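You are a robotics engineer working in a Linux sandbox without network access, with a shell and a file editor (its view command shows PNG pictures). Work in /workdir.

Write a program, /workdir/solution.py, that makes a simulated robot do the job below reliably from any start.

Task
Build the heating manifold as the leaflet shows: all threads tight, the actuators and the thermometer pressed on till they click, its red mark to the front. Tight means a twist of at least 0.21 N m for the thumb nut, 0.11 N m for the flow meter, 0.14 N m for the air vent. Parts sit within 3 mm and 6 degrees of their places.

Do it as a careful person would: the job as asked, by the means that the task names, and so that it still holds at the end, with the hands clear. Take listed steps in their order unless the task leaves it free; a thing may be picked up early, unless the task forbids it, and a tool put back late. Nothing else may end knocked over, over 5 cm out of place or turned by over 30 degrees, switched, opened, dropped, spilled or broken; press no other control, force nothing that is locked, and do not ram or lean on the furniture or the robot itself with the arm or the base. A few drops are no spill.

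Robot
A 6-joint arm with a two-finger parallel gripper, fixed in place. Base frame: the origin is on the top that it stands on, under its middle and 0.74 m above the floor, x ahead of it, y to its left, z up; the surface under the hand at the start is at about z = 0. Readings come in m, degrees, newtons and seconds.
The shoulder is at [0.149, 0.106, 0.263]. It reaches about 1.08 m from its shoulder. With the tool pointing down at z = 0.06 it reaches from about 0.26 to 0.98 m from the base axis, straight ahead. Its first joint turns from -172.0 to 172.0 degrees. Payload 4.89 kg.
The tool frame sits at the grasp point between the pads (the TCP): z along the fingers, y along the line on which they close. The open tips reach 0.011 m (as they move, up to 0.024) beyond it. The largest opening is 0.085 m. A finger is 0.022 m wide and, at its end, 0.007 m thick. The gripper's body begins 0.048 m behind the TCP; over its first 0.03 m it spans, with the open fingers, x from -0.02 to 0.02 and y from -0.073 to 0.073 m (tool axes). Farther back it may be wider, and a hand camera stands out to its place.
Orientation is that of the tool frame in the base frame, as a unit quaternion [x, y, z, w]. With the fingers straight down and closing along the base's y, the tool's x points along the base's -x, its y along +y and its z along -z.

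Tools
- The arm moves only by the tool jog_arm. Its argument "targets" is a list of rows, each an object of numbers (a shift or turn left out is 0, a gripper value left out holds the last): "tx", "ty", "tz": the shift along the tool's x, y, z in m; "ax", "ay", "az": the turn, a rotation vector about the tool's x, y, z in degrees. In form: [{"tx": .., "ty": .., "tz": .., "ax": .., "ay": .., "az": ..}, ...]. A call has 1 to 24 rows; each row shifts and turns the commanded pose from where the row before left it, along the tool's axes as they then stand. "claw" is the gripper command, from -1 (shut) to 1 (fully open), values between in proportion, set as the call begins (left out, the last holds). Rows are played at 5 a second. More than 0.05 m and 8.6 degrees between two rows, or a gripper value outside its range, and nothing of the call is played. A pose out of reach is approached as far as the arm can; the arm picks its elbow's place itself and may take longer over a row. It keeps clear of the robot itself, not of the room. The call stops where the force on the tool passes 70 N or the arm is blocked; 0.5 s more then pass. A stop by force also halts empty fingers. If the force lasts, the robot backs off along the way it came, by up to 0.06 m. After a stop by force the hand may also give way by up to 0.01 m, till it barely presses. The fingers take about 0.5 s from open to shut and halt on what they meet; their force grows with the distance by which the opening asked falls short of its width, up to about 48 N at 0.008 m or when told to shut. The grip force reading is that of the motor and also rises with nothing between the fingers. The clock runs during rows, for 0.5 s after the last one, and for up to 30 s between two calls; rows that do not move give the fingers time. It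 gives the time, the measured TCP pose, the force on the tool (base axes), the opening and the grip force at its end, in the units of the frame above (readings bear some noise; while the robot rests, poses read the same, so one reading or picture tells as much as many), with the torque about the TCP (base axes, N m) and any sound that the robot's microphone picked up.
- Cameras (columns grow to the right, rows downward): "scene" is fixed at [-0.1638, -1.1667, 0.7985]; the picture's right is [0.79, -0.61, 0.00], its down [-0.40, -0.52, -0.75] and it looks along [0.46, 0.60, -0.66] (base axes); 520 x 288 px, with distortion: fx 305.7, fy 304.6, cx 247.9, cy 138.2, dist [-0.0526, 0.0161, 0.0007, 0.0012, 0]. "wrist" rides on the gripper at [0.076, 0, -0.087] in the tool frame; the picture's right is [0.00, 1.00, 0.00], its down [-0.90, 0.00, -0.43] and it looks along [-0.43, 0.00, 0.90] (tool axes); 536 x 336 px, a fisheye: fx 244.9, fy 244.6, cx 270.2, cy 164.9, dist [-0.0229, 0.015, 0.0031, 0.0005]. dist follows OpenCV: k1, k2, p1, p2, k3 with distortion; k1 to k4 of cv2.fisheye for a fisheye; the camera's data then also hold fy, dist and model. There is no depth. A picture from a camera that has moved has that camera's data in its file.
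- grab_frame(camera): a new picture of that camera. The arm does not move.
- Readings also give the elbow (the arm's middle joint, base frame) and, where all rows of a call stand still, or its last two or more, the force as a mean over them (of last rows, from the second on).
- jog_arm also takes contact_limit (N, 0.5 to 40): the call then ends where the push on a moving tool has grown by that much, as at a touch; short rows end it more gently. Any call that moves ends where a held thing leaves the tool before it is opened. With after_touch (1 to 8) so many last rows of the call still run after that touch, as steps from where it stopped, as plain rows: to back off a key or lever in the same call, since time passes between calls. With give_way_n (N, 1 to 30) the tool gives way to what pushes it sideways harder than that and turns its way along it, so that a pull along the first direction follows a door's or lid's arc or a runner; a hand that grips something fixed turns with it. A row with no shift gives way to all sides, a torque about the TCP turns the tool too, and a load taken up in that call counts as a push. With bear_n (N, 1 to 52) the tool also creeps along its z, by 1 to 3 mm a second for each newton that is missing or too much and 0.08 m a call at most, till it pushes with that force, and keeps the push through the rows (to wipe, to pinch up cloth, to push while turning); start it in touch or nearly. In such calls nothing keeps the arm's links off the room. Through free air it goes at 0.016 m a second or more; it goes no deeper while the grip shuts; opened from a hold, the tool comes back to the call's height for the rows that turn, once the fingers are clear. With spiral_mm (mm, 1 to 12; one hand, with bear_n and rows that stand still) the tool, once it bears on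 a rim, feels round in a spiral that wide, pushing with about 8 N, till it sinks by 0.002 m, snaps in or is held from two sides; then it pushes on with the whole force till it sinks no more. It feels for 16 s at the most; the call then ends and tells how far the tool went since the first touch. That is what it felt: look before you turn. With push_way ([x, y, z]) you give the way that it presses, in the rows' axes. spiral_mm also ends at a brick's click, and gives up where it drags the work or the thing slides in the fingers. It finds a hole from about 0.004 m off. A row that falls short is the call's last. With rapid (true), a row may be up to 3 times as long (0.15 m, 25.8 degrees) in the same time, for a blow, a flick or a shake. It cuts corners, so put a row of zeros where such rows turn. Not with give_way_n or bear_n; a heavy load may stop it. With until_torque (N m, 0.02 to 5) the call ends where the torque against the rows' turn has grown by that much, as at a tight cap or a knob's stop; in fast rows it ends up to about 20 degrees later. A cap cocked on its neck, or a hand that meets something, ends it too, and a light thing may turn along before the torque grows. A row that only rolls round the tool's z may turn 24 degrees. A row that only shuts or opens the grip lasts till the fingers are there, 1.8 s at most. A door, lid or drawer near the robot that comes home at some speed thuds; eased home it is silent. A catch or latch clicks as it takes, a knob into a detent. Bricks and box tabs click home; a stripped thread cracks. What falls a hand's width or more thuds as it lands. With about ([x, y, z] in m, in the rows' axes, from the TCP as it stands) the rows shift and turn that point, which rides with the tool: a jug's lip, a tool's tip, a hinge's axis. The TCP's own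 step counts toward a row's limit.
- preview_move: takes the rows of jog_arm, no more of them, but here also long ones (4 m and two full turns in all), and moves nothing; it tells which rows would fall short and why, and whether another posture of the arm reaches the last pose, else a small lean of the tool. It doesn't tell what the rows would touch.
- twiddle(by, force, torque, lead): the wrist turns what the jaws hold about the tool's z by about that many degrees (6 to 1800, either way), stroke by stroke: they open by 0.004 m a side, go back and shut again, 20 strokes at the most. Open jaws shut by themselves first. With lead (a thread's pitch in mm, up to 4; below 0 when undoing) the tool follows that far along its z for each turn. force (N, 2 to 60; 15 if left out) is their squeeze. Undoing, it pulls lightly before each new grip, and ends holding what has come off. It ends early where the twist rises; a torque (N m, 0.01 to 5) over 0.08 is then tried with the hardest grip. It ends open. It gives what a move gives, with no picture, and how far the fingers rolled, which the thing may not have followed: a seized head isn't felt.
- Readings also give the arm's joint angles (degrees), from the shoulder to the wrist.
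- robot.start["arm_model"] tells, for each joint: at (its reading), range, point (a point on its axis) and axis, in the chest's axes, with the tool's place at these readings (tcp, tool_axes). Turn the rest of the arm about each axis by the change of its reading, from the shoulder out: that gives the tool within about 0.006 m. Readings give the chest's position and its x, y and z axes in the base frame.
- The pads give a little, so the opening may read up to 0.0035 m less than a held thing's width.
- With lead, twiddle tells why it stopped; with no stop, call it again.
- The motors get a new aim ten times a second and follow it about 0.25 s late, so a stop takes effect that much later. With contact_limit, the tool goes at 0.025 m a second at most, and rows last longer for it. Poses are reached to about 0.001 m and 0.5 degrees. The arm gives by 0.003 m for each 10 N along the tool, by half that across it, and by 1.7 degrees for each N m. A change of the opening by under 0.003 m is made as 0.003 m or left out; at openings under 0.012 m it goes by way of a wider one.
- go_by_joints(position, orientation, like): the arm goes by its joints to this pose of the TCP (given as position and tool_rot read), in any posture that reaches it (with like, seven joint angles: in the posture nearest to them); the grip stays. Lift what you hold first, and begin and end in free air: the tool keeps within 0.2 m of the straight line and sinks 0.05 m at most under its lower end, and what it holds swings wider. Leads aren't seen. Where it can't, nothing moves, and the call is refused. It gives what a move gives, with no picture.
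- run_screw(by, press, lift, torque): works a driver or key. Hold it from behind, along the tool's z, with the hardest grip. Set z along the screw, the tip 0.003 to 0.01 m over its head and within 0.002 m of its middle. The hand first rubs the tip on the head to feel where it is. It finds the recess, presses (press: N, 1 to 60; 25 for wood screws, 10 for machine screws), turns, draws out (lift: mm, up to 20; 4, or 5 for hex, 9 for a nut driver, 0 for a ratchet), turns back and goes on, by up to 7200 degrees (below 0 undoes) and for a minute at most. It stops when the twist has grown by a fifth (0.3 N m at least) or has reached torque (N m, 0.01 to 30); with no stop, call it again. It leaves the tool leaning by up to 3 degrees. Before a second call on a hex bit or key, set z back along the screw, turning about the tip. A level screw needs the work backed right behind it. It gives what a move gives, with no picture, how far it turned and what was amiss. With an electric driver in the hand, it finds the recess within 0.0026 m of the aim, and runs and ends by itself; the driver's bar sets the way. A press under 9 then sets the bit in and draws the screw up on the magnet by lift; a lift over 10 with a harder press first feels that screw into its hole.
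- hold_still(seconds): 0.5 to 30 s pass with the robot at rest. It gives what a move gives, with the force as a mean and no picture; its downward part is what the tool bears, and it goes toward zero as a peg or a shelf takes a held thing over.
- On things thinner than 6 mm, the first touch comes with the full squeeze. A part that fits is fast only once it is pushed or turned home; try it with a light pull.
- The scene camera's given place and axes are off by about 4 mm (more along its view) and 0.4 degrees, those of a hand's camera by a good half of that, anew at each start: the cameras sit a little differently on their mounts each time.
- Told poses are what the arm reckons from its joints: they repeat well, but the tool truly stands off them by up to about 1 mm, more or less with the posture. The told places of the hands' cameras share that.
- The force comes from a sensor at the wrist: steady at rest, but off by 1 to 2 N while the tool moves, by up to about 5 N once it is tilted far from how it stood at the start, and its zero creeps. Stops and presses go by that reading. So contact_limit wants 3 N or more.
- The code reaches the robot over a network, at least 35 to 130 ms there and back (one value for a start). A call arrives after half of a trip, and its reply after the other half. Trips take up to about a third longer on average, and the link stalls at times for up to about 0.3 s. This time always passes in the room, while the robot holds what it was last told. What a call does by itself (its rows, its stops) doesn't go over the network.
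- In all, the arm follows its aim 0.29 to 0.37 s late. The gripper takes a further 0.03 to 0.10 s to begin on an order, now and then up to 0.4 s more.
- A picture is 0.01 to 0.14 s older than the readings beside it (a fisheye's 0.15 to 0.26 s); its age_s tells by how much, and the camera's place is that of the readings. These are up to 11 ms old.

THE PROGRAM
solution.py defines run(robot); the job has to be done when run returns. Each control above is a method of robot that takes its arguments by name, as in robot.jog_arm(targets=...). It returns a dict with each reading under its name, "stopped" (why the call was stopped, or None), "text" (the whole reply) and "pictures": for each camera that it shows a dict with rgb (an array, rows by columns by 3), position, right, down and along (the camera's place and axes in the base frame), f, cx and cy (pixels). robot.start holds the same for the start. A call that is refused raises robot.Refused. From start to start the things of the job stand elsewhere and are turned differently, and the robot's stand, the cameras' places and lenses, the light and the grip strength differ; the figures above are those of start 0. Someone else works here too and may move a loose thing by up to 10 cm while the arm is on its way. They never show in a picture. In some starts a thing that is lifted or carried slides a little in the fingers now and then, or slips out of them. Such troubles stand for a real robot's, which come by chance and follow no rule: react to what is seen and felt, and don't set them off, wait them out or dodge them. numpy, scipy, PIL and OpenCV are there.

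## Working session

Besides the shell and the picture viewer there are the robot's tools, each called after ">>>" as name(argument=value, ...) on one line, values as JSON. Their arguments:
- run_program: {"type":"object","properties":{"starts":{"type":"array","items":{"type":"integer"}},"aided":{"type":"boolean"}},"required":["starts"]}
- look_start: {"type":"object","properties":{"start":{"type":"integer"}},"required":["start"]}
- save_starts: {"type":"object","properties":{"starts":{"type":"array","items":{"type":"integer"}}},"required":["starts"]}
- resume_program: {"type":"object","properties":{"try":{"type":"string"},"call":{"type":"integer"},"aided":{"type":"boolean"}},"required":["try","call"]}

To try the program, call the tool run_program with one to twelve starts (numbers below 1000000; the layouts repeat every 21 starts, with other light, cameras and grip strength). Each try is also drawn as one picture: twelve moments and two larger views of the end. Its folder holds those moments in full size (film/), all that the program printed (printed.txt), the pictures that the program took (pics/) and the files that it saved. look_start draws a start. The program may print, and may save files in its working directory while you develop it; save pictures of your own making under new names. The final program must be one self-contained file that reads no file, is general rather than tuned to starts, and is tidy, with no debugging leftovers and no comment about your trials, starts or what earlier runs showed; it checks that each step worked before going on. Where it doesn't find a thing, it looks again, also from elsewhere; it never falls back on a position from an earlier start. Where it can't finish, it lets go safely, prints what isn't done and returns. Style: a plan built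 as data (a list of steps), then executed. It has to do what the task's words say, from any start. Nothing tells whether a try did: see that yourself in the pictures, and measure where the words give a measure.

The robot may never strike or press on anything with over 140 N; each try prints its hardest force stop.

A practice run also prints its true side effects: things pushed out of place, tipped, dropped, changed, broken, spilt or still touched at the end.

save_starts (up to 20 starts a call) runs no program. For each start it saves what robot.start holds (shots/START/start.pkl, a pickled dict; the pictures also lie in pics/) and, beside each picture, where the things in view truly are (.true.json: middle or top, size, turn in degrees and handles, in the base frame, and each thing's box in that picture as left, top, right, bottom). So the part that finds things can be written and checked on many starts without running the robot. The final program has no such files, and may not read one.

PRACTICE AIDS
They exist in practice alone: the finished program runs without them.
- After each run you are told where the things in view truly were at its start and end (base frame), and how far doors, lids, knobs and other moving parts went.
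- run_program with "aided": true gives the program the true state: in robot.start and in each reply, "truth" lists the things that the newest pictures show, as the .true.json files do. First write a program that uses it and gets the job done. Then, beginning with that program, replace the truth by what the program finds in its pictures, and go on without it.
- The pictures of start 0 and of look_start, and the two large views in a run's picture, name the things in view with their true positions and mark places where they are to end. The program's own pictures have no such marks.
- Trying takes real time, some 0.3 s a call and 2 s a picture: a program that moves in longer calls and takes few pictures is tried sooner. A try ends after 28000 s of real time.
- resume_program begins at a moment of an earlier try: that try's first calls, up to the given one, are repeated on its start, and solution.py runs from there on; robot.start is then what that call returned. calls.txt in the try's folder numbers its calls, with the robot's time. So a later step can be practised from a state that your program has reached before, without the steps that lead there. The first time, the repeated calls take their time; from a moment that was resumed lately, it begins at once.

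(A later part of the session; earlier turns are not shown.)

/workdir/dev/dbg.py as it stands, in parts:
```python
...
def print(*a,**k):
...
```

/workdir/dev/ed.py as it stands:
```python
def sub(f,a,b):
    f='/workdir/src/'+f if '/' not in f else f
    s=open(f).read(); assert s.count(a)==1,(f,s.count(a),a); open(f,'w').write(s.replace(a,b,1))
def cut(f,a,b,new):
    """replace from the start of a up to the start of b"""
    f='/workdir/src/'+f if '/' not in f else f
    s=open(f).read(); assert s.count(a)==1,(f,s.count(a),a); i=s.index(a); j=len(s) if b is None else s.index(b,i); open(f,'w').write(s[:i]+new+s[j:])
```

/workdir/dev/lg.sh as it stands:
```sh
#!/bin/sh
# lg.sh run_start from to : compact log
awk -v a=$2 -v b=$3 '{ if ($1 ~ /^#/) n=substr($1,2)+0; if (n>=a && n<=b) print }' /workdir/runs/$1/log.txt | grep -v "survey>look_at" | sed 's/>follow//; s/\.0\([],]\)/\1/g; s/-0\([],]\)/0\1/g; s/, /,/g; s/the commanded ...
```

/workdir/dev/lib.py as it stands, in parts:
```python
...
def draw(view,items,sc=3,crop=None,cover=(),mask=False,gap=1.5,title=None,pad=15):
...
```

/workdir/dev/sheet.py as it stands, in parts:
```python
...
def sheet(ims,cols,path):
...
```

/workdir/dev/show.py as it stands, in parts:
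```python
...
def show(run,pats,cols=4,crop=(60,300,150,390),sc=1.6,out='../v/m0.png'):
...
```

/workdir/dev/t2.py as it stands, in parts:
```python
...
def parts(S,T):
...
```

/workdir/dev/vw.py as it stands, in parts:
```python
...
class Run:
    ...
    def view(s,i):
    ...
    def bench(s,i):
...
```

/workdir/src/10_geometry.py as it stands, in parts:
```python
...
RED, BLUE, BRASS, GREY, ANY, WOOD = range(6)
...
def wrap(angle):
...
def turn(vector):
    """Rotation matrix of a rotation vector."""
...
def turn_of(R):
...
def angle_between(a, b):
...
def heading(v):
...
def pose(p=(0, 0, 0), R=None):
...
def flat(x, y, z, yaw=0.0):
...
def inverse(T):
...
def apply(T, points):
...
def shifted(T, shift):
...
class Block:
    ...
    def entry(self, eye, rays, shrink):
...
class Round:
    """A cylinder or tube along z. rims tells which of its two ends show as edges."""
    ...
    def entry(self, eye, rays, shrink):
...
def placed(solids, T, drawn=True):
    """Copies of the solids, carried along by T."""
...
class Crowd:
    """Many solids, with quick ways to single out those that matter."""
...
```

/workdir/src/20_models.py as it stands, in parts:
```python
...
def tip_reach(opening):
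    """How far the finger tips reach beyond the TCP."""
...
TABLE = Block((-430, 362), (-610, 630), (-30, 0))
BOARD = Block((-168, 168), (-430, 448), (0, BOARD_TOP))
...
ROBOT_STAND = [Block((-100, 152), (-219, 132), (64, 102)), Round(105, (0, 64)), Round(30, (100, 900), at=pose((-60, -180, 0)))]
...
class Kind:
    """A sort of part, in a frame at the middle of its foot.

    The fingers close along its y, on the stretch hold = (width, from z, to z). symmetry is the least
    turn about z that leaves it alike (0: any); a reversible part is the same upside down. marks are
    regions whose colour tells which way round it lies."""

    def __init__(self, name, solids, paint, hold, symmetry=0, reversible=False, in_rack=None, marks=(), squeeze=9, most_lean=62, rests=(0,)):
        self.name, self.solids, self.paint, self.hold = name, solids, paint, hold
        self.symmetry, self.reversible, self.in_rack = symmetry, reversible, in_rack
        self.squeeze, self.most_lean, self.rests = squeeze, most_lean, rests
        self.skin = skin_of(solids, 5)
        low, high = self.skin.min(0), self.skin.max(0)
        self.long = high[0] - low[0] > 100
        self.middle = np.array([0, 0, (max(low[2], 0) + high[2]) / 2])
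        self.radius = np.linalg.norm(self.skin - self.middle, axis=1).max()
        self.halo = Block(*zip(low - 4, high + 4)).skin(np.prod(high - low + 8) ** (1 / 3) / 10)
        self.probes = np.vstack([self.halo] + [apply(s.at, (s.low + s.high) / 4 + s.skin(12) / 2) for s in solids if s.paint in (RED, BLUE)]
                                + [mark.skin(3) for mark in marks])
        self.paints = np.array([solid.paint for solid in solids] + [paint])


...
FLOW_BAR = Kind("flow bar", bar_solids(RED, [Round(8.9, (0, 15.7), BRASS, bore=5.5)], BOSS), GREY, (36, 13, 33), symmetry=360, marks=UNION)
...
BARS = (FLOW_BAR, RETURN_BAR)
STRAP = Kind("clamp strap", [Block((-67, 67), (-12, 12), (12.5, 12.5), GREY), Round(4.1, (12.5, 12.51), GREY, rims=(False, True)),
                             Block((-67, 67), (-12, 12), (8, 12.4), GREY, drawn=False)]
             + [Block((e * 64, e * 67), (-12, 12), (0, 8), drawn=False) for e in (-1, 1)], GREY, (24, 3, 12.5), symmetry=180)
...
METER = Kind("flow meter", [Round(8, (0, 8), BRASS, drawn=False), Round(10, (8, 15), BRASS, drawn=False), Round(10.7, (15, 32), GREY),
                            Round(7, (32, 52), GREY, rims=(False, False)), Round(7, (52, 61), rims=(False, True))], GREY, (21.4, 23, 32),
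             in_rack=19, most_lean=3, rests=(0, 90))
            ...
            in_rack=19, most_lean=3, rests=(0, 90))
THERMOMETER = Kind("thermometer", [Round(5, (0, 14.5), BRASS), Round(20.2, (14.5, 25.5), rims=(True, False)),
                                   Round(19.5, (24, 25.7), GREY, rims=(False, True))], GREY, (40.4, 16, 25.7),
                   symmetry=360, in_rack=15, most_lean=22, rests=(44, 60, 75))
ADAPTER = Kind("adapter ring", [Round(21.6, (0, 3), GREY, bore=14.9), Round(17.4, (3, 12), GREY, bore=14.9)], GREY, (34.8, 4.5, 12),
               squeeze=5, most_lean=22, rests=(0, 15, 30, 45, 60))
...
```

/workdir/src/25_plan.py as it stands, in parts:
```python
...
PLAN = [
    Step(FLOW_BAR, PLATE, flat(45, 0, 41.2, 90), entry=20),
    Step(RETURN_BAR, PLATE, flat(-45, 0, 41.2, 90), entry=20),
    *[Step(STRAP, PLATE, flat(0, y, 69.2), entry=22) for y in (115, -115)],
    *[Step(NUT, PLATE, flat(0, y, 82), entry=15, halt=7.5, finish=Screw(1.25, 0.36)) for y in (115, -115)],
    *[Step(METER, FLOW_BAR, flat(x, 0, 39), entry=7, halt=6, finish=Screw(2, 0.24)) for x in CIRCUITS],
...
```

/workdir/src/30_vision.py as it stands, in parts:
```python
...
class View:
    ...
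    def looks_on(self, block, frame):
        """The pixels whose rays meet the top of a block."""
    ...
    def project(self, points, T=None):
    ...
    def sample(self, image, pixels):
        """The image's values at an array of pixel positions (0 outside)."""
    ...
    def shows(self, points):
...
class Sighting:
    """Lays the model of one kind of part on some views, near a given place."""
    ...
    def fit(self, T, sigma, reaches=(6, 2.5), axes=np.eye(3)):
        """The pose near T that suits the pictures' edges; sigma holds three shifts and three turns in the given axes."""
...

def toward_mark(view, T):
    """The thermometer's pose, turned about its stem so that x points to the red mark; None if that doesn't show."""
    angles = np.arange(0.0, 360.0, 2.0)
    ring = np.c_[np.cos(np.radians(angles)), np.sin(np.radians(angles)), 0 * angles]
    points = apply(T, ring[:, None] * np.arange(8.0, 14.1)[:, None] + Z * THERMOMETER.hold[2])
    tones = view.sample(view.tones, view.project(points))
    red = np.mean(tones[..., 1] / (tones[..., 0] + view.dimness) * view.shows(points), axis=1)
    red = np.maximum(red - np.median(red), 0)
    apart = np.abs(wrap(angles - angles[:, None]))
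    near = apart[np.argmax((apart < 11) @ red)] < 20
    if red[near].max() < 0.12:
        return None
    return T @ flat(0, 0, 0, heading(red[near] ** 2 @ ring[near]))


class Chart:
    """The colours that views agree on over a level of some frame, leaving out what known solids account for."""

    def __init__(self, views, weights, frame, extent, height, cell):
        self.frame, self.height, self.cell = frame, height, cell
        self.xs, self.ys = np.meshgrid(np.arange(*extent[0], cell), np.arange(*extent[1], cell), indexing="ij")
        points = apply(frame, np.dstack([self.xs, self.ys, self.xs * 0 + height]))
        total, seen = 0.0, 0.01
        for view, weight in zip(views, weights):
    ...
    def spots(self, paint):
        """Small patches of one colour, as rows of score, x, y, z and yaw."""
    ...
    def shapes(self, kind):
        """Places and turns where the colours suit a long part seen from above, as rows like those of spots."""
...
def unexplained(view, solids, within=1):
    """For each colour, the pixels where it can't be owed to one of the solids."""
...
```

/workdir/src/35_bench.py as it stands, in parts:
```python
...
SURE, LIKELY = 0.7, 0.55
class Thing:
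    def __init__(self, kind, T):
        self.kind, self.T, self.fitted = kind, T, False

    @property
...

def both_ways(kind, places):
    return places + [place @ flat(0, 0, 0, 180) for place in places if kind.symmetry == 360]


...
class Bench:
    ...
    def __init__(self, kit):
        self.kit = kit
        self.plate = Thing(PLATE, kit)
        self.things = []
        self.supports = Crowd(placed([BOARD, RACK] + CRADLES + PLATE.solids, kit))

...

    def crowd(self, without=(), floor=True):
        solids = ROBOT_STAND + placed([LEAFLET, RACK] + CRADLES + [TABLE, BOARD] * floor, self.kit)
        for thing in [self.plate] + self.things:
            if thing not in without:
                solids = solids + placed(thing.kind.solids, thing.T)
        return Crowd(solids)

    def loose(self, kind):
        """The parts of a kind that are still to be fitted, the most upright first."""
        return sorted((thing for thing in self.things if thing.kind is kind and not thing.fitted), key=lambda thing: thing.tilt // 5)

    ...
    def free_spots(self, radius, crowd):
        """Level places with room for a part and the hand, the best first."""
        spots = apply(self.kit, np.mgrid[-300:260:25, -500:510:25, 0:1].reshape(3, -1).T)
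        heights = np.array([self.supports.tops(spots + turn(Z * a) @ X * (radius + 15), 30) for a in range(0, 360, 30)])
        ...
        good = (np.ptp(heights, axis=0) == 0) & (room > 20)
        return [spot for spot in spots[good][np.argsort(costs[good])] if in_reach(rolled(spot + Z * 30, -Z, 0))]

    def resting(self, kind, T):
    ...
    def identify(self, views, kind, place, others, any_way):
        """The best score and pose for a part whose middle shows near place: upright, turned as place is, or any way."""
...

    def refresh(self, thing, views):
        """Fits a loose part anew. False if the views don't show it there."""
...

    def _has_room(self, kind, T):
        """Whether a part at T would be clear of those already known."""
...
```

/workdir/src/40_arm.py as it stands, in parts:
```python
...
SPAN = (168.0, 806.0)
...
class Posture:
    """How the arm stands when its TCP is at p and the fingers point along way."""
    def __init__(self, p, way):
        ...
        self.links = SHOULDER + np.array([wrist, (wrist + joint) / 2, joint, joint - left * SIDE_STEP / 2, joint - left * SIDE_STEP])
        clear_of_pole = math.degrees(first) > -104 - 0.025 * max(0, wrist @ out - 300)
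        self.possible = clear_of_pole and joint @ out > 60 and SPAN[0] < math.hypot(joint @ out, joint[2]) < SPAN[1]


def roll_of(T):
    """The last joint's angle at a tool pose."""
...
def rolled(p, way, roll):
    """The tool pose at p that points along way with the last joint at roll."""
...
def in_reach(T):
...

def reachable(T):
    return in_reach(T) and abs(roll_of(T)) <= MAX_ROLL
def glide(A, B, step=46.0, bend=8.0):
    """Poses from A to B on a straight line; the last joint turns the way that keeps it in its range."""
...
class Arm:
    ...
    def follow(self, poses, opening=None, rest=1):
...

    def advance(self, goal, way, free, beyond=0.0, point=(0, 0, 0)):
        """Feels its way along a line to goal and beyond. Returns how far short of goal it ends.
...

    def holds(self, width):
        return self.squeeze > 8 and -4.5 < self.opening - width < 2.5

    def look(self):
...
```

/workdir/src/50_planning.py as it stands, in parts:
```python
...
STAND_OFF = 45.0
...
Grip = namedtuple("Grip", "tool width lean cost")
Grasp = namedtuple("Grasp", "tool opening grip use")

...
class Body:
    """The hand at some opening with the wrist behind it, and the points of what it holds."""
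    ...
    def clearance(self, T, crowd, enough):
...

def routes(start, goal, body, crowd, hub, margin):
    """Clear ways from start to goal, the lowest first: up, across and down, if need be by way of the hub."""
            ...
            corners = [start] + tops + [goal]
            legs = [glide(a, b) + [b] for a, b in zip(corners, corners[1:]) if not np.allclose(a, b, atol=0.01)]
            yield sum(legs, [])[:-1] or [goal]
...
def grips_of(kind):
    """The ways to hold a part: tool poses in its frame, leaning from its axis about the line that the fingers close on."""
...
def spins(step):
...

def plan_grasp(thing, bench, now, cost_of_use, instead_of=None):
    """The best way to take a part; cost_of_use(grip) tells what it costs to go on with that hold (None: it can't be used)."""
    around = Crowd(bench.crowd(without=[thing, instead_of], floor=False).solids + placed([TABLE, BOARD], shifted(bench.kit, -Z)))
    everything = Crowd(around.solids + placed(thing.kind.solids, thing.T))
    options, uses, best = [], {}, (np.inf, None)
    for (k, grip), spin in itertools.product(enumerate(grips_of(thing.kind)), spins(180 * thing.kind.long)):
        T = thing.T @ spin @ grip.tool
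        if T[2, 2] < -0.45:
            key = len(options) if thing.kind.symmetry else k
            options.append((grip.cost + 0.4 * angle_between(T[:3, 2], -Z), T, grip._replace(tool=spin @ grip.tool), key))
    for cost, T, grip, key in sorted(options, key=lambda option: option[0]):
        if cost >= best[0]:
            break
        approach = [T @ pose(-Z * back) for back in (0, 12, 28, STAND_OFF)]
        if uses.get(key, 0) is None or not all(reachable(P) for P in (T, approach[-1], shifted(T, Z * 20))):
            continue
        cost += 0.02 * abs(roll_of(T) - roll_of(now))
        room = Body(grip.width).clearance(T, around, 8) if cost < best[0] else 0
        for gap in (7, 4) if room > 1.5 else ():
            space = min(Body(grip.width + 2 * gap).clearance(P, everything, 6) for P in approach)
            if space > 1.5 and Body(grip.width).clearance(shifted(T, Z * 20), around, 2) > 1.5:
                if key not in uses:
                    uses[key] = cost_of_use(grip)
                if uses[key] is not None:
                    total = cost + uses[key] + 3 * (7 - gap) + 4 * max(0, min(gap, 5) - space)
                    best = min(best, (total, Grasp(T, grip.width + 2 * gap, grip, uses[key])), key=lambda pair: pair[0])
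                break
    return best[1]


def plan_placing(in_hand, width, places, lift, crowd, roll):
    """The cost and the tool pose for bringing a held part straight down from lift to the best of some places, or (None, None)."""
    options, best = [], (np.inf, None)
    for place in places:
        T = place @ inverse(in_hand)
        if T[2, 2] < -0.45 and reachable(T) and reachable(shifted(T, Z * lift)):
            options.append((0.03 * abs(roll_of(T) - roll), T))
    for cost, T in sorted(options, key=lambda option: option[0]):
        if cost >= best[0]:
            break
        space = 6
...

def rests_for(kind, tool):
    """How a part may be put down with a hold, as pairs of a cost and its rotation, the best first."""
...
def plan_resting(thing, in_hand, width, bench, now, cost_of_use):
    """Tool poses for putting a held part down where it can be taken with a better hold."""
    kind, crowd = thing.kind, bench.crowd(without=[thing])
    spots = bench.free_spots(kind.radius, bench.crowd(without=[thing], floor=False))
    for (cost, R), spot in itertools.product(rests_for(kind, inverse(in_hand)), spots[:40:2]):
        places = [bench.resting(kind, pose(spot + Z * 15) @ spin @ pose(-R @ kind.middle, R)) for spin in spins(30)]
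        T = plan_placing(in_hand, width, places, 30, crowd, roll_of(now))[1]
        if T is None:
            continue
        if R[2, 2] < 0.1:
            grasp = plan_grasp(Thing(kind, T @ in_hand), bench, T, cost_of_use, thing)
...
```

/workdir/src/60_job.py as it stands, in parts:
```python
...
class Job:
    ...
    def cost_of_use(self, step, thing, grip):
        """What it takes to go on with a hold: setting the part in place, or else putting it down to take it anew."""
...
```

View /workdir/v/s0.png

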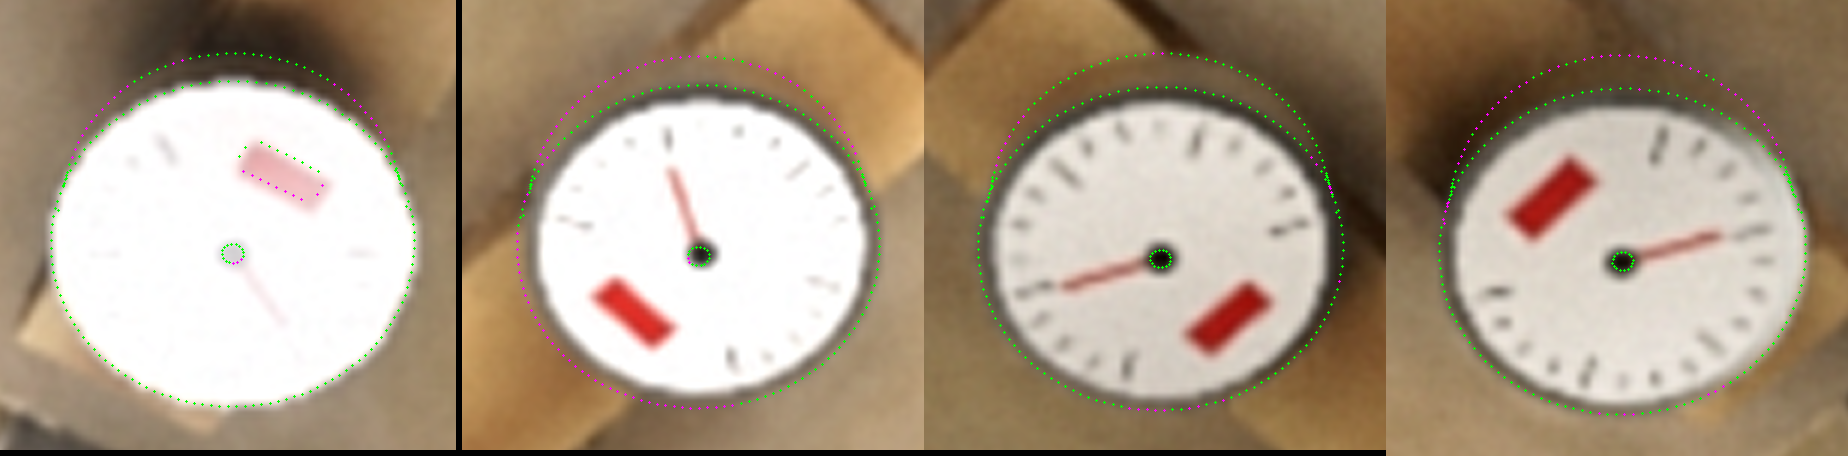

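```bash
cd /workdir/dev; cat > e.py <<'E'
from ed import *
cut('30_vision.py','def toward_mark','class Chart:','''def toward_mark(view, T):
    """The thermometer's pose, turned about its stem so that x points from the hub to the red mark; None if they don't show."""
    grid = np.dstack(np.mgrid[-18:18.1:0.25, -18:18.1:0.25])
    points = apply(T, np.dstack([grid, grid[..., 0] * 0 + THERMOMETER.hold[2]]))
    tones = view.sample(view.tones, view.project(points))
    light, red = tones[..., 0], tones[..., 1] / (tones[..., 0] + view.dimness)

    def within(point, radius):
        return np.linalg.norm(grid - point, axis=-1) < radius

    def blob(image, size, where, radius):
        smooth = cv2.GaussianBlur(image, (0, 0), 4 * size) * where
        weights = np.maximum(image - smooth.max() / 2, 0) * within(grid.reshape(-1, 2)[smooth.argmax()], radius) + 1e-9
        return np.tensordot(weights, grid, 2) / weights.sum(), smooth.max()

    hub = blob(np.median(light) - light - np.maximum(tones[..., 1], 0), 0.8, within(0, 5), 2.5)[0]
    mark, redness = blob(red - np.median(red), 1.5, within(hub, 14) & ~within(hub, 7), 7.5)
    if redness < 0.06 or abs(np.linalg.norm(mark - hub) - 11) > 1.5 or not view.shows(points[within(mark, 4)]).all():
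        return None
    return T @ flat(0, 0, 0, heading(mark - hub))


''')
cut('20_models.py','THERMOMETER = Kind','ADAPTER = Kind','''THERMOMETER = Kind("thermometer", [Round(5, (0, 14.5), BRASS), Round(20, (14.5, 25)), Round(18.6, (24, 25.2), GREY, rims=(False, True)),
                                   Round(1.5, (25, 25.4), rims=(False, True))], GREY, (40, 16, 25.2),
                   symmetry=360, in_rack=15, most_lean=22, rests=(44, 60, 75))
''')
E
python3 e.py; cat > a.py <<'E'
from vw import *
ims=[]
for n in (7,1,13):
  R=Run('015_start%d'%n); out=[]
  for i,r in enumerate(R.recs):
    if r['step']==13 and len(out)<14:
        v=R.view(i); b=R.bench(i); th=b.loose(THERMOMETER)[0]; seat=[t for t in b.things if t.kind is FLOW_BAR][0].T@PLAN[13].seat
        T=seat if 'confirm' in r['who'] else r['tool']@r['in_hand'] if r['in_hand'] is not None else th.T
        S=Sighting([v],THERMOMETER,T,Crowd(ROBOT_STAND)); T=S.fit(T,(1.5,1.5,.5,0,0,0),(4,2.5))
        M=toward_mark(v,T); out.append('%s %s %s'%(r['who'][:2],None if M is None else '%.1f'%wrap(180+heading(M[:3,0])-heading(b.kit[:3,0])),parts(S,T)))
        if 'fetch' not in r['who']: ims.append(draw(v,[(THERMOMETER.solids,T)],sc=4,crop='auto',pad=20))
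  print(n,' | '.join(out))
sheet(ims,3,'../v/s0.png')
E
python3 a.py
```

```text
7 fe 0.1 0.78/0.74 | fe -0.1 0.85/0.63 | fe 0.8 0.75/0.76 | fe 0.0 0.85/0.63 | fe 0.9 0.75/0.76 | fe -0.7 0.85/0.65 | fe 0.3 0.75/0.77 | fe None 0.53/0.13 | fe -0.2 0.90/0.78 | in 0.5 0.57/0.70 | in -6.6 0.53/0.72 | co -5.0 0.41/0.36
1 fe 3.9 0.82/0.41 | fe -0.3 0.90/0.66 | fe 2.5 0.77/0.43 | fe 0.0 0.90/0.72 | fe 0.9 0.72/0.46 | fe 0.1 0.88/0.72 | fe -0.0 0.70/0.61 | fe -0.0 0.89/0.74 | fe 0.2 0.69/0.60 | fe -0.5 0.90/0.75 | fe -0.7 0.69/0.60 | fe -0.4 0.89/0.74 | fe 0.1 0.69/0.59 | fe -0.8 0.89/0.76
13 fe 0.3 0.82/0.67 | fe 0.6 0.79/0.55 | fe 0.6 0.81/0.68 | fe 0.8 0.79/0.57 | fe 0.1 0.80/0.67 | fe -0.4 0.79/0.57 | fe 0.5 0.81/0.65 | fe 0.5 0.79/0.56 | fe 0.7 0.81/0.66 | fe 0.1 0.79/0.56 | fe 0.9 0.81/0.69 | fe 0.1 0.79/0.56 | fe 1.0 0.81/0.71 | fe 0.0 0.81/0.55
```

View /workdir/v/s0.png

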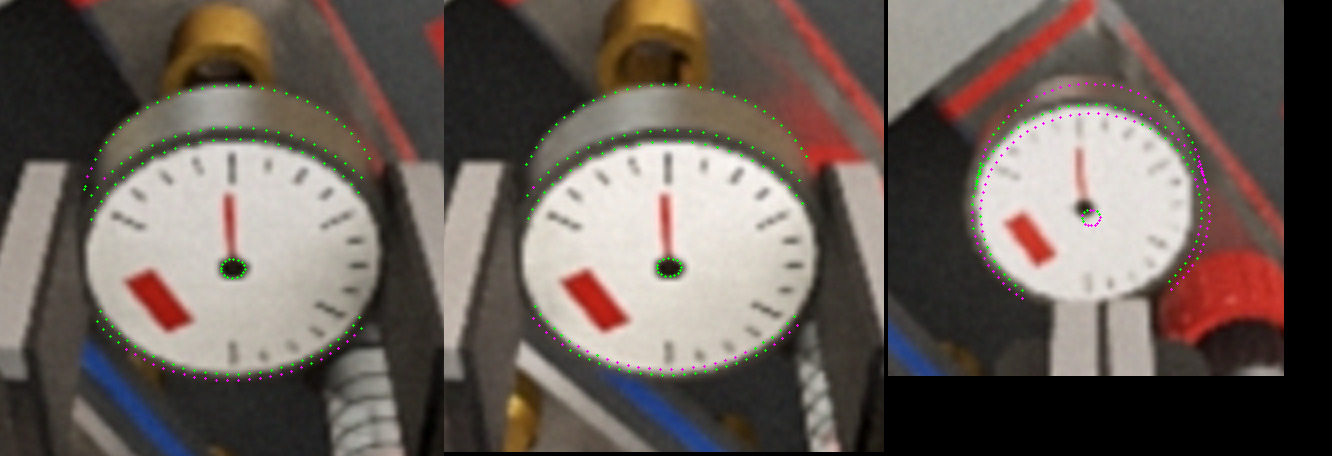

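```bash
cd /workdir; grep -h "twiddle" runs/015_*/log.txt | sed 's/.*w\([0-9.]*\)\/[0-9]* /w\1 /; s/[0-9]\+ strokes/N strokes/; s/^w[0-9.]* //' | sed 's/[0-9]\{3,4\}/N/g' | sort | uniq -c | sort -rn | head -8 | cut -c1-330; dev/lg.sh 015_start7 135 165 250 | grep -v "PREVIEW\|fetch"; awk '/STEP 17/{f=1} /STEP 18/{f=0} f' runs/015_start7/log.txt | grep -v fetch | cut -c1-200
```

```text
     34 fingers rolled: N.0 ; strokes: 6
     14 fingers rolled: N.0 ; strokes: 4 ; stopped: the twist at the wrist rose to the torque asked for
      8 fingers rolled: N.0 ; strokes: 3 ; stopped: the twist at the wrist rose to the torque asked for
      2 fingers rolled: N.0 ; strokes: 5 ; stopped: the twist at the wrist rose to the torque asked for
 #135 t190 let_go>claw [-0.9,-115.2,95.2] r-79 l0 F [0,0,1] w32.4/0 
 #136 t191 let_go>withdraw [-0.9,-115.3,144.9] r-79 l0 F [0,0,0] w32.4/0 
 #137 look 31 confirm
  confirm true-est [0.5,-0.4,0] tilt 0/0
STEP 4 thumb nut cpu 16
  refresh thumb nut 0.68 [128,-260,20] true-est [-0.5,-0.3,-0.1] tilt 0/0
  took lean 0 cost 0 in hand [-0.3,0,30.8]
 #146 t205 insert>travel [0.7,115.9,145.1] r-58 l0 F [0,0,0] w29.6/30 
 #147 look 33 insert
  hold [-0.4,1,30.9] lean 0.8 true-est [-0.8,-0.7,-0.3] tilt 1/0
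  host [-0.18,0.37,0.58] 0.07 no truth
 #148 t207 insert>advance>feel_to [-0.5,114.3,138.3] r-58 l1 F [0,1,0] w29.6/30 
 #149 t210 insert>advance>feel_to [-0.2,114.9,120.3] r-58 l1 F [0,0,1] w29.6/31 stopped in row 10: touch
 #150 t265 screw>twiddle [-0.5,115.3,116.2] r123 l1 F [0,0,0] w44.4/0 fingers rolled: 900.0 ; strokes: 6
 #151 t326 screw>twiddle [-0.7,114.6,113.2] r122 l1 F [0,0,0] w44.4/0 fingers rolled: 900.0 ; strokes: 6
 #152 t370 screw>twiddle [-0.4,115,110.9] r-7 l1 F [0,0,0] w44.8/0 fingers rolled: 391.0 ; strokes: 5 ; stopped: the twist at the wrist rose to the torque asked for
 #153 t371 screw>claw [-0.4,115,110.9] r-7 l1 F [0,0,0] w39.6/0 
 #154 t373 screw>withdraw [-0.3,114.6,161] r-7 l1 F [0,0,0] w39.6/0 
 #155 look 34 confirm
  confirm true-est [-0.1,-0.3,-0.7] tilt 0/0
STEP 5 thumb nut cpu 16
  refresh thumb nut 0.82 [67,-260,20] true-est [-0.6,-0.2,-0.1] tilt 0/0
  took lean 0 cost 0 in hand [-0.1,0,30.7]
STEP 17 valve actuator cpu 33
  refresh valve actuator 0.68 [-102.0, -417.0, 37.0] true-est [-0.4, 0.4, 0.6] tilt 0/0
  took lean 12 cost 12 in hand [-5.4, 0.0, 50.5]
 #484 t1340 insert>travel>follow [-51.5, 33.0, 159.3] r157 l12 F [-0.0, -1.0, -0.0] w42.8/36 
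 #485 look 87 insert
  hold [-5.6, -0.0, 50.1] lean 11.9 true-est [-0.3, 0.2, 0.5] tilt 0/0
  host [-47.01, 2.63, 41.77] 90.04 true-est [-0.3, -0.6, -2.8] tilt 0/0
 #486 t1341 insert>advance>feel_to [-49.4, 31.2, 153.0] r157 l12 F [-0.0, -1.0, -0.0] w42.8/36 
 #487 t1342 insert>advance>feel_to [-49.4, 32.7, 149.6] r157 l12 F [-0.0, -1.0, -0.0] w42.8/36 
 #488 t1344 insert>advance>feel_to [-49.3, 31.1, 148.3] r157 l12 F [-0.0, -1.0, -0.0] w42.8/36 
 #489 t1345 insert>advance>feel_to [-50.1, 31.9, 145.9] r157 l12 F [-0.0, -1.0, -0.0] w42.8/37 
 #490 t1347 insert>advance>feel_to [-49.7, 32.2, 132.9] r157 l12 F [0.0, -0.0, 1.0] w42.8/36 stopped in row 7: touch
 #491 t1349 press>press [-49.4, 31.3, 132.7] r157 l12 F [-0.0, 3.0, 16.0] w42.8/36 
 #492 t1351 press>let_go>claw [-49.4, 31.4, 132.9] r157 l12 F [-0.0, -1.0, 1.0] w51.6/0 
 #493 t1352 press>let_go>withdraw>follow [-49.4, 31.3, 170.6] r157 l12 F [-0.0, -1.0, -0.0] w51.6/0 
 #494 t1354 press>let_go>withdraw>follow [-49.6, 31.8, 177.4] r157 l12 F [-0.0, -1.0, 1.0] w51.6/0 
 #496 t1355 press>reach_down>travel>follow [-47.0, 27.9, 191.8] r157 l0 F [-0.0, -0.0, 0.0] w0.0/30 
 #497 t1357 press>reach_down>advance>feel_to [-47.1, 27.7, 177.3] r157 l0 F [0.0, 0.0, 0.0] w0.0/29 
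 #498 t1360 press>reach_down>advance>feel_to [-46.9, 27.8, 157.7] r157 l0 F [0.0, 0.0, 1.0] w0.0/30 stopped in row 10: touch
 #499 t1361 press>press [-46.9, 26.9, 156.5] r157 l0 F [-2.0, 5.0, 24.0] w0.0/27 heard: snap
 #500 t1363 press>withdraw>follow [-47.0, 28.8, 180.2] r157 l0 F [0.0, -0.0, -0.0] w0.0/30 
 #501 t1364 press>withdraw>follow [-47.1, 27.3, 192.5] r157 l1 F [0.0, -0.0, 0.0] w0.0/29 
 #502 look 88 confirm
  confirm true-est [-0.3, 0.4, -0.2] tilt 0/0
```

```bash
cd /workdir/dev; cat > e.py <<'E'
from ed import *
# ---- models
sub('20_models.py','''    regions whose colour tells which way round it lies."""''','''    regions whose colour tells which way round it lies. It is gripped by asking for squeeze less than its
    width, fitted with the hand leaning by most_lean at the most, and may be put down at the tilts in rests."""''')
sub('20_models.py','''        self.middle = np.array''','''        self.slide = high[2] - hold[1] if hold else 0
        self.middle = np.array''')
# ---- arm
sub('40_arm.py','''        clear_of_pole = math.degrees(first) > -104 - 0.025 * max(0, wrist @ out - 300)
        self.possible = clear_of_pole and joint @ out > 60 and SPAN[0] < math.hypot(joint @ out, joint[2]) < SPAN[1]
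''','''        from_pole, span = math.degrees(first) + 103 + 0.02 * max(0, wrist @ out - 300), math.hypot(joint @ out, joint[2])
        self.possible = from_pole > 0 and joint @ out > 60 and SPAN[0] < span < SPAN[1]
        self.strain = 3 * max(0, 8 - from_pole) + 0.3 * max(0, SPAN[0] + 25 - span, span + 25 - SPAN[1])
''')
sub('40_arm.py','''def reachable(T):''','''def strain(T):
    """A cost for poses near the arm's limits."""
    return Posture(T[:3, 3], T[:3, 2]).strain


def alike(A, B, distance, angle):
    return np.linalg.norm((A - B)[:3, 3]) < distance and np.linalg.norm(turn_of(A[:3, :3].T @ B[:3, :3])) < angle


def reachable(T):''')
sub('40_arm.py','''    def holds(self, width):
        return self.squeeze > 8 and -4.5 < self.opening - width < 2.5
''','''    def grips(self):
        return self.squeeze > 8

    def holds(self, width):
        return self.grips() and -4.5 < self.opening - width < 2.5
''')
sub('40_arm.py','''    def advance(self,''','''    def back_off(self, by):
        """Rises at least that far from where the tool stands."""
        self.aim, goal = self.T, self.T[2, 3] + by
        for _ in range(3):
            if self.T[2, 3] < goal:
                self.follow([shifted(self.aim, Z * (goal + 0.4 - self.T[2, 3]))])

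    def advance(self,''')
# ---- bench
sub('35_bench.py','''        self.kind, self.T, self.fitted = kind, T, False
''','''        self.kind, self.T = kind, T
        self.seated = self.fitted = False
''')
sub('35_bench.py','''        self.things = []
''','''        self.things, self.barred = [], []
''')
sub('35_bench.py','''    def crowd(self,''','''    def allows(self, T):
        """Whether the arm reaches a tool pose, and has not failed to get to one much like it."""
        return reachable(T) and not any(alike(shifted(T, Z * (B - T)[2, 3]), B, 20, 14) for B in self.barred)

    def crowd(self,''')
sub('35_bench.py','''key=lambda thing: thing.tilt // 5)''','''key=lambda thing: (not thing.seated, thing.tilt // 5))''')
sub('35_bench.py','''        return [spot for spot in spots[good][np.argsort(costs[good])] if in_reach(rolled(spot + Z * 30, -Z, 0))]
''','''        return [spot for spot in spots[good][np.argsort(costs[good])] if Posture(spot + Z * 30, -Z).strain == 0]
''')
cut('35_bench.py','    def refresh(','    def _has_room','''    def sits(self, thing, places, views, enough):
        """Whether the views show a part at one of some places on the manifold. If so, it is noted there."""
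        sighting = Sighting(views, thing.kind, places[0], self.crowd(without=[thing], floor=False))
        fits = [sighting.fit(T, (1.5, 1.5, 0, 0, 0, thing.kind.long), reaches) for T in places for reaches in ((4, 2.5), (7, 4, 2.5))]
        T = max(fits, key=sighting.score)
        thing.score = sighting.score(T)
        thing.seated = sighting.score(T) > enough - leeway(thing.kind)
        if thing.seated:
            thing.T = T
        return thing.seated

    def refresh(self, thing, views):
        """Fits a loose part anew. False if the views don't show it there."""
        kind, others = thing.kind, self.crowd(without=[thing], floor=False)
        if thing.seated:
            there = self.sits(thing, [thing.T], views, LIKELY - 0.1)
        else:
            score, T = self.identify(views, kind, thing.T @ pose(kind.middle), others, True)
            thing.score = score
            there = score > (LIKELY - 0.1 - leeway(kind) if np.linalg.norm(apply(T, kind.middle) - thing.middle) < 4 else LIKELY)
            thing.T = T if there else thing.T
        if there and kind is THERMOMETER:
            thing.T = next((T for T in (toward_mark(view, thing.T) for view in views[::-1]) if T is not None), thing.T)
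        return there

    def search(self, views, wanted, extent=((-425, 357), (-605, 625))):
        """Adds the parts that the views show, up to the wanted number of each kind."""
        small, found = [kind for kind in wanted if not kind.long], []
        for kinds, any_way, enough in ((BARS, True, LIKELY), ((STRAP,), True, LIKELY), (small, False, SURE), (small, True, LIKELY)):
            missing = self.missing(wanted)
            kinds = [kind for kind in kinds if missing[kind]]
            if not kinds:
                continue
            others, doubtful, found = self.crowd(floor=False), found, []
            weights = [unexplained(view, others.solids, view.looks_on(TABLE, self.kit)) for view in views]
            charts = [Chart(views, weights, self.kit, extent, z, 4) for z in ((70, 35) if kinds[0] in BARS else (20, 45))]
            for kind in kinds:
                if kind.long:
                    places = both_ways(kind, sum((chart.best(chart.shapes(kind), missing[kind] + 2, kind.radius) for chart in charts[:1 + (kind in BARS)]), []))
                else:
                    count = sum(missing[other] for other in kinds if other.paint == kind.paint) + (3 if any_way else 14)
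                    places = charts[0].best(np.vstack([chart.spots(kind.paint) for chart in charts]), count)
                    places += [T @ pose(kind.middle) for score, T, other in doubtful
                               if other is kind and score > LIKELY and self._has_room(kind, T)][:missing[kind]]
                found += [self.identify(views, kind, place, others, any_way) + (kind,) for place in places]
            found.sort(key=lambda entry: -entry[0])
            for score, T, kind in found:
                if score > enough - leeway(kind) and self.missing(wanted)[kind] and self._has_room(kind, T):
                    self.things.append(Thing(kind, T))
                    self.things[-1].score = score

''')
sub('35_bench.py','''def both_ways(''','''def leeway(kind):
    """The bars mirror what is around them, which lowers their scores."""
    return 0.08 * (kind in BARS)


def both_ways(''')
# ---- planning
sub('50_planning.py','"tool opening grip use"','"tool lifted opening grip use"')
sub('50_planning.py','def routes(start, goal, body, crowd, hub, margin):','def routes(start, goal, body, crowd, hub, margin, pace):')
sub('50_planning.py','legs = [glide(a, b) + [b]','legs = [glide(a, b, pace) + [b]')
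cut('50_planning.py','def plan_grasp','def rests_for','''def plan_grasp(thing, bench, now, cost_of_use, instead_of=None):
    """The best way to take a part; cost_of_use(grip) tells what it costs to go on with that hold (None: it can't be used)."""
    around = Crowd(bench.crowd(without=[thing, instead_of], floor=False).solids + placed([TABLE, BOARD], shifted(bench.kit, -Z)))
    everything = Crowd(around.solids + placed(thing.kind.solids, thing.T))
    options, uses, best = [], {}, (np.inf, None)
    for (k, grip), spin in itertools.product(enumerate(grips_of(thing.kind)), spins(180 * thing.kind.long)):
        T = thing.T @ spin @ grip.tool
        if T[2, 2] < -0.45:
            key = len(options) if thing.kind.symmetry else k
            options.append((grip.cost + 0.4 * angle_between(T[:3, 2], -Z), T, grip._replace(tool=spin @ grip.tool), key))
    for cost, T, grip, key in sorted(options, key=lambda option: option[0]):
        if cost >= best[0]:
            break
        approach = [T @ pose(-Z * back) for back in (0, 12, 28, STAND_OFF)]
        if uses.get(key, 0) is None or not (reachable(T) and bench.allows(approach[-1])):
            continue
        cost += 0.02 * abs(roll_of(T) - roll_of(now)) + strain(T) + 8 * (not alike(approach[-1], now, 10, 20))
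        room = Body(grip.width).clearance(T, around, 8) if cost < best[0] else 0
        for gap in (7, 4, 2.5) if room > 0.7 else ():
            space = min(Body(grip.width + 2 * gap).clearance(P, everything, 6) for P in approach)
            if space > 1.5:
                lifted = shifted(T, Z * 20)
                if not reachable(lifted) or Body(grip.width).clearance(lifted, around, 2) < 1.5:
                    lifted, cost = approach[-1], cost + 40
                if key not in uses:
                    uses[key] = cost_of_use(grip)
                if uses[key] is not None:
                    total = cost + uses[key] + 3 * (7 - gap) + 4 * max(0, min(gap, 5) - space) + 40 * (gap < 4) + 60 * (room < 1.5)
                    best = min(best, (total, Grasp(T, lifted, grip.width + 2 * gap, grip, uses[key])), key=lambda pair: pair[0])
                break
    return best[1]


def plan_placing(thing, in_hand, width, places, lift, bench, roll):
    """The cost and the tool pose for bringing a held part straight down from lift to the best of some places, or (None, None)."""
    options, best, crowd = [], (np.inf, None), bench.crowd(without=[thing])
    for place in places:
        T = place @ inverse(in_hand)
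        if T[2, 2] < -0.45 and bench.allows(T) and reachable(shifted(T, Z * lift)):
            options.append((0.03 * abs(roll_of(T) - roll) + strain(T), T))
    for cost, T in sorted(options, key=lambda option: option[0]):
        if cost >= best[0]:
            break
        space = 6
        for height in np.linspace(0, lift, math.ceil(lift / 15) + 1):
            if space > 1.5:
                space = Body(width + 8).clearance(shifted(T, Z * height), crowd, space)
        if space > 1.5:
            best = min(best, (cost + 3 * (6 - space), T), key=lambda pair: pair[0])
    return best if best[1] is not None else (None, None)


''')
sub('50_planning.py','''    kind, crowd = thing.kind, bench.crowd(without=[thing])
''','''    kind = thing.kind
''')
sub('50_planning.py','plan_placing(in_hand, width, places, 30, crowd, roll_of(now))[1]','plan_placing(thing, in_hand, width, places, 30, bench, roll_of(now))[1]')
sub('50_planning.py','''        if T is None:
            continue
        if R[2, 2]''','''        if T is None or strain(T):
            continue
        if R[2, 2]''')
sub('30_vision.py','def toward_mark','''def fit_held(view, kind, T, tip):
    """The score and pose of a held part that was at T, but may have slid down or tipped about the finger tips."""
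    sighting, axes = Sighting([view], kind, T, Crowd(ROBOT_STAND)), view.tool[:3, :3]
    pivot, sigma = view.tool @ pose(Z * (tip - 4)), (1, 0.7, 1, 0.1, 1, 0.1)
    found = []
    for drop, by in itertools.product(np.arange(0, kind.slide, 3), (0, -6, 6, -14, 14)):
        start = shifted(pivot @ pose(R=turn(Y * by)) @ inverse(pivot) @ T, -Z * drop)
        fitted = sighting.fit(start, sigma, (4, 2.5), axes)
        found.append((sighting.score(fitted) - 0.03 * (drop > 0) - 0.03 * (by != 0), fitted))
    return max(found, key=lambda pair: pair[0])


def toward_mark''')
E
python3 e.py; cat > a.py <<'E'
from vw import *
import collections
from multiprocessing import Pool
def one(n):
    out=[]; R=Run('015_start%d'%n)
    for i,r in enumerate(R.recs):
        if r['who']=='insert' and r['in_hand'] is not None:
            v=R.view(i); k=PLAN[r['step']].kind; T=r['tool']@r['in_hand']; s=[]; t0=time.process_time()
            for d in (0,2,4.5,8):
                sc,Q=fit_held(v,k,shifted(T,Z*d),tip_reach(r['opening'])); e=(Q-T)[:3,3]@r['tool'][:3,:3]
                s.append('%.2f x%+.1f z%+.1f a%.0f'%(sc,e[0],e[2],angle_between(Q[:3,2],T[:3,2])))
            out.append((k.name,'%d/%d %s %.1fs'%(n,i,' | '.join(s),(time.process_time()-t0)/4)))
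    return out
cv2.setNumThreads(1)
with Pool(2) as p: res=sum(p.map(one,(7,2)),[])
for k,s in sorted(res): print('%-8s'%k[:8],s)
E
export OMP_NUM_THREADS=1 OPENBLAS_NUM_THREADS=1; time python3 a.py
```

```text
adapter  7/77 0.46 x+0.0 z-0.2 a2 | 0.46 x+0.4 z-0.8 a2 | 0.44 x+1.0 z-3.9 a15 | 0.43 x+0.4 z-0.8 a2 0.1s
adapter  7/78 0.50 x+0.2 z-0.6 a1 | 0.49 x+0.6 z-1.2 a1 | 0.47 x+0.5 z-1.1 a1 | 0.46 x+0.6 z-1.2 a1 0.1s
adapter  7/81 0.43 x+1.7 z-1.4 a4 | 0.43 x+0.7 z-0.6 a2 | 0.40 x+0.7 z-0.5 a2 | 0.40 x+0.7 z-0.6 a2 0.1s
adapter  7/84 0.55 x+0.7 z-0.2 a2 | 0.53 x+0.7 z-0.5 a1 | 0.52 x+0.4 z+0.2 a2 | 0.50 x+0.7 z-0.5 a1 0.1s
air vent 7/57 0.58 x-1.3 z+2.7 a2 | 0.59 x-1.0 z+1.9 a2 | 0.59 x-1.1 z+2.1 a2 | 0.59 x-1.0 z+1.9 a2 0.2s
air vent 7/58 0.61 x-0.7 z+2.7 a2 | 0.60 x-0.8 z+3.1 a2 | 0.60 x-0.5 z+2.2 a2 | 0.60 x-0.8 z+3.1 a2 0.2s
air vent 7/59 0.61 x-0.2 z+3.3 a1 | 0.61 x-0.3 z+3.5 a1 | 0.60 x-0.5 z+3.7 a1 | 0.61 x-0.3 z+3.5 a1 0.2s
air vent 7/60 0.61 x-0.9 z+4.0 a2 | 0.61 x-0.8 z+3.5 a2 | 0.61 x-0.7 z+3.6 a2 | 0.61 x-0.8 z+3.5 a2 0.2s
air vent 7/62 0.61 x-0.8 z-0.9 a2 | 0.61 x-0.5 z-1.6 a2 | 0.58 x-0.6 z-1.5 a2 | 0.58 x-0.5 z-1.6 a2 0.2s
clamp st 2/18 0.69 x+0.3 z-0.1 a0 | 0.69 x+0.8 z-1.2 a1 | 0.68 x+1.4 z-2.4 a2 | 0.66 x+0.0 z+0.4 a0 0.1s
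clamp st 2/22 0.66 x+0.4 z-0.1 a1 | 0.65 x+0.5 z-0.7 a0 | 0.62 x+0.5 z-0.5 a0 | 0.62 x+0.3 z+0.2 a1 0.1s
clamp st 7/24 0.68 x-0.2 z-0.3 a0 | 0.68 x+0.0 z-1.6 a1 | 0.66 x+1.3 z-3.2 a0 | 0.65 x+0.0 z-1.6 a1 0.1s
clamp st 7/30 0.75 x-0.3 z+0.6 a0 | 0.74 x-0.2 z+0.3 a0 | 0.71 x-0.3 z+0.8 a0 | 0.72 x-0.3 z+0.7 a0 0.1s
flow bar 2/12 0.56 x+1.0 z-1.5 a1 | 0.56 x+1.0 z-1.6 a1 | 0.53 x+1.0 z-1.4 a1 | 0.53 x+1.0 z-1.4 a1 0.8s
flow bar 7/18 0.55 x+1.3 z-1.1 a0 | 0.53 x+1.2 z-1.1 a1 | 0.52 x+1.3 z-1.1 a0 | 0.52 x+1.3 z-1.1 a0 0.8s
flow met 2/31 0.55 x-0.7 z-0.2 a1 | 0.54 x-0.4 z-1.0 a1 | 0.52 x-0.5 z-0.8 a1 | 0.51 x-0.9 z+0.3 a1 0.3s
flow met 2/32 0.55 x-0.4 z+0.1 a0 | 0.55 x-0.1 z-0.7 a1 | 0.52 x-0.2 z-0.5 a1 | 0.52 x-0.1 z-0.7 a1 0.3s
flow met 2/35 0.52 x-0.8 z-0.0 a1 | 0.49 x-0.9 z+0.4 a1 | 0.48 x-1.1 z+0.6 a1 | 0.49 x-0.9 z+0.4 a1 0.3s
flow met 2/38 0.41 x-0.5 z+12.2 a0 | 0.41 x-0.7 z+12.7 a0 | 0.41 x-0.9 z+13.0 a0 | 0.46 x+0.6 z-8.2 a5 0.3s
flow met 7/39 0.56 x-0.8 z+0.9 a1 | 0.53 x-0.9 z+1.1 a1 | 0.52 x-0.9 z+1.2 a1 | 0.53 x-0.9 z+1.1 a1 0.3s
flow met 7/42 0.53 x-1.4 z-0.2 a2 | 0.50 x-1.4 z+0.1 a1 | 0.51 x-1.2 z-0.7 a2 | 0.50 x-1.4 z+0.1 a1 0.3s
flow met 7/45 0.55 x-1.2 z-0.0 a1 | 0.51 x-1.3 z+0.2 a1 | 0.52 x-1.1 z-0.6 a2 | 0.51 x-1.3 z+0.2 a1 0.3s
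lock rin 7/48 0.75 x+0.0 z-0.3 a1 | 0.71 x-0.3 z+0.0 a1 | 0.72 x+0.3 z-0.8 a1 | 0.71 x-0.3 z+0.0 a1 0.1s
lock rin 7/51 0.75 x-0.2 z-0.1 a0 | 0.74 x+0.4 z-0.9 a0 | 0.72 x-0.5 z+0.4 a0 | 0.72 x-0.4 z+0.3 a0 0.1s
lock rin 7/54 0.76 x-0.6 z+1.0 a1 | 0.73 x-0.8 z+1.3 a1 | 0.73 x-0.9 z+1.5 a1 | 0.73 x-0.8 z+1.3 a1 0.1s
return b 2/15 0.63 x+0.5 z-1.3 a0 | 0.63 x+0.4 z-1.5 a0 | 0.62 x+0.2 z-1.9 a0 | 0.60 x+0.4 z-1.5 a0 0.8s
return b 7/21 0.65 x+1.0 z-0.9 a0 | 0.64 x+0.9 z-1.1 a0 | 0.62 x+0.9 z-1.0 a0 | 0.62 x+1.0 z-0.9 a1 0.8s
thermome 7/73 0.64 x+0.6 z+0.3 a1 | 0.61 x+0.9 z-0.8 a1 | 0.61 x+0.9 z-0.2 a1 | 0.61 x+0.4 z+0.6 a1 0.1s
thermome 7/74 0.63 x+0.0 z-0.1 a1 | 0.63 x+0.4 z-0.7 a0 | 0.60 x+0.3 z-0.6 a1 | 0.60 x+0.4 z-0.7 a0 0.1s
thumb nu 2/25 0.65 x-0.6 z-0.3 a1 | 0.64 x+0.2 z-1.3 a1 | 0.62 x-1.1 z+0.6 a1 | 0.62 x-0.9 z+0.3 a1 0.1s
thumb nu 2/28 0.67 x-0.2 z-0.1 a1 | 0.67 x+0.5 z-1.1 a0 | 0.64 x-0.7 z+0.6 a1 | 0.64 x-0.5 z+0.4 a1 0.1s
thumb nu 7/33 0.67 x-0.1 z+0.2 a1 | 0.66 x+0.6 z-0.9 a1 | 0.64 x-0.7 z+0.9 a1 | 0.63 x-0.5 z+0.6 a1 0.1s
thumb nu 7/36 0.64 x-0.7 z+0.1 a1 | 0.62 x-0.0 z-0.8 a1 | 0.61 x-1.2 z+0.7 a1 | 0.61 x-1.0 z+0.5 a1 0.1s
valve ac 7/87 0.59 x-0.1 z-0.6 a0 | 0.58 x-0.0 z-0.9 a0 | 0.57 x+0.3 z-1.9 a0 | 0.55 x-0.0 z-0.9 a0 0.2s
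valve ac 7/90 0.60 x-0.9 z+0.6 a0 | 0.60 x-0.8 z+0.2 a0 | 0.57 x-1.0 z+0.9 a0 | 0.57 x-1.0 z+0.8 a0 0.2s
valve ac 7/93 0.54 x+0.5 z-0.1 a0 | 0.54 x+1.2 z-0.5 a1 | 0.51 x+1.0 z-0.4 a0 | 0.51 x+1.2 z-0.5 a1 0.2s
real	0m21.672s
user	0m33.793s
sys	0m0.157s
```

```bash
cd /workdir/dev; cat > a.py <<'E'
from vw import *
R=Run('015_start2'); r=R.recs[38]; v=R.view(38); T=r['tool']@r['in_hand']; S=Sighting([v],METER,T,Crowd(ROBOT_STAND)); ims=[]
print([ (t['centre'],apply(T,METER.middle).round(1)) for t in r['truth'] if t['name']=='flow meter'])
for d in range(0,36,3):
    Q=S.fit(shifted(T,-Z*d),(1,.7,1,.1,1,.1),(4,2.5),v.tool[:3,:3]); print(d,parts(S,Q),((Q-T)[:3,3]@r['tool'][:3,:3]).round(1))
    if d in (12,15,18): ims.append(draw(v,[(METER.solids,Q)],sc=4,crop=(90,260,210,330)))
ims.append(draw(R.view(35),[(METER.solids,R.recs[35]['tool']@R.recs[35]['in_hand'])],sc=4,crop=(90,260,210,330)))
sheet(ims,4,'../v/s0.png')
E
python3 a.py
```

```text
[([0.365, -0.494, 0.125], array([ 364.5, -494.4,  135.9])), ([0.365, -0.444, 0.111], array([ 364.5, -494.4,  135.9]))]
0 0.39/0.37 [-1.2  0.4 -0.3]
3 0.32/0.24 [ 0.9 -0.5  3.4]
6 0.32/0.32 [-0.3 -0.2  6.1]
9 0.31/0.30 [0.4 0.  8.6]
12 0.30/0.58 [-0.5  0.5 12.2]
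15 0.27/0.32 [ 1.1  0.6 15.1]
18 0.27/0.38 [-0.6  0.3 18.2]
21 0.26/0.40 [-2.2  0.5 21.1]
24 0.26/0.25 [-0.1  0.5 23.8]
27 0.24/0.38 [ 0.4  0.5 27.6]
30 0.23/0.37 [-0.9  0.6 30.3]
33 0.23/0.37 [ 0.5  0.5 33.3]
```

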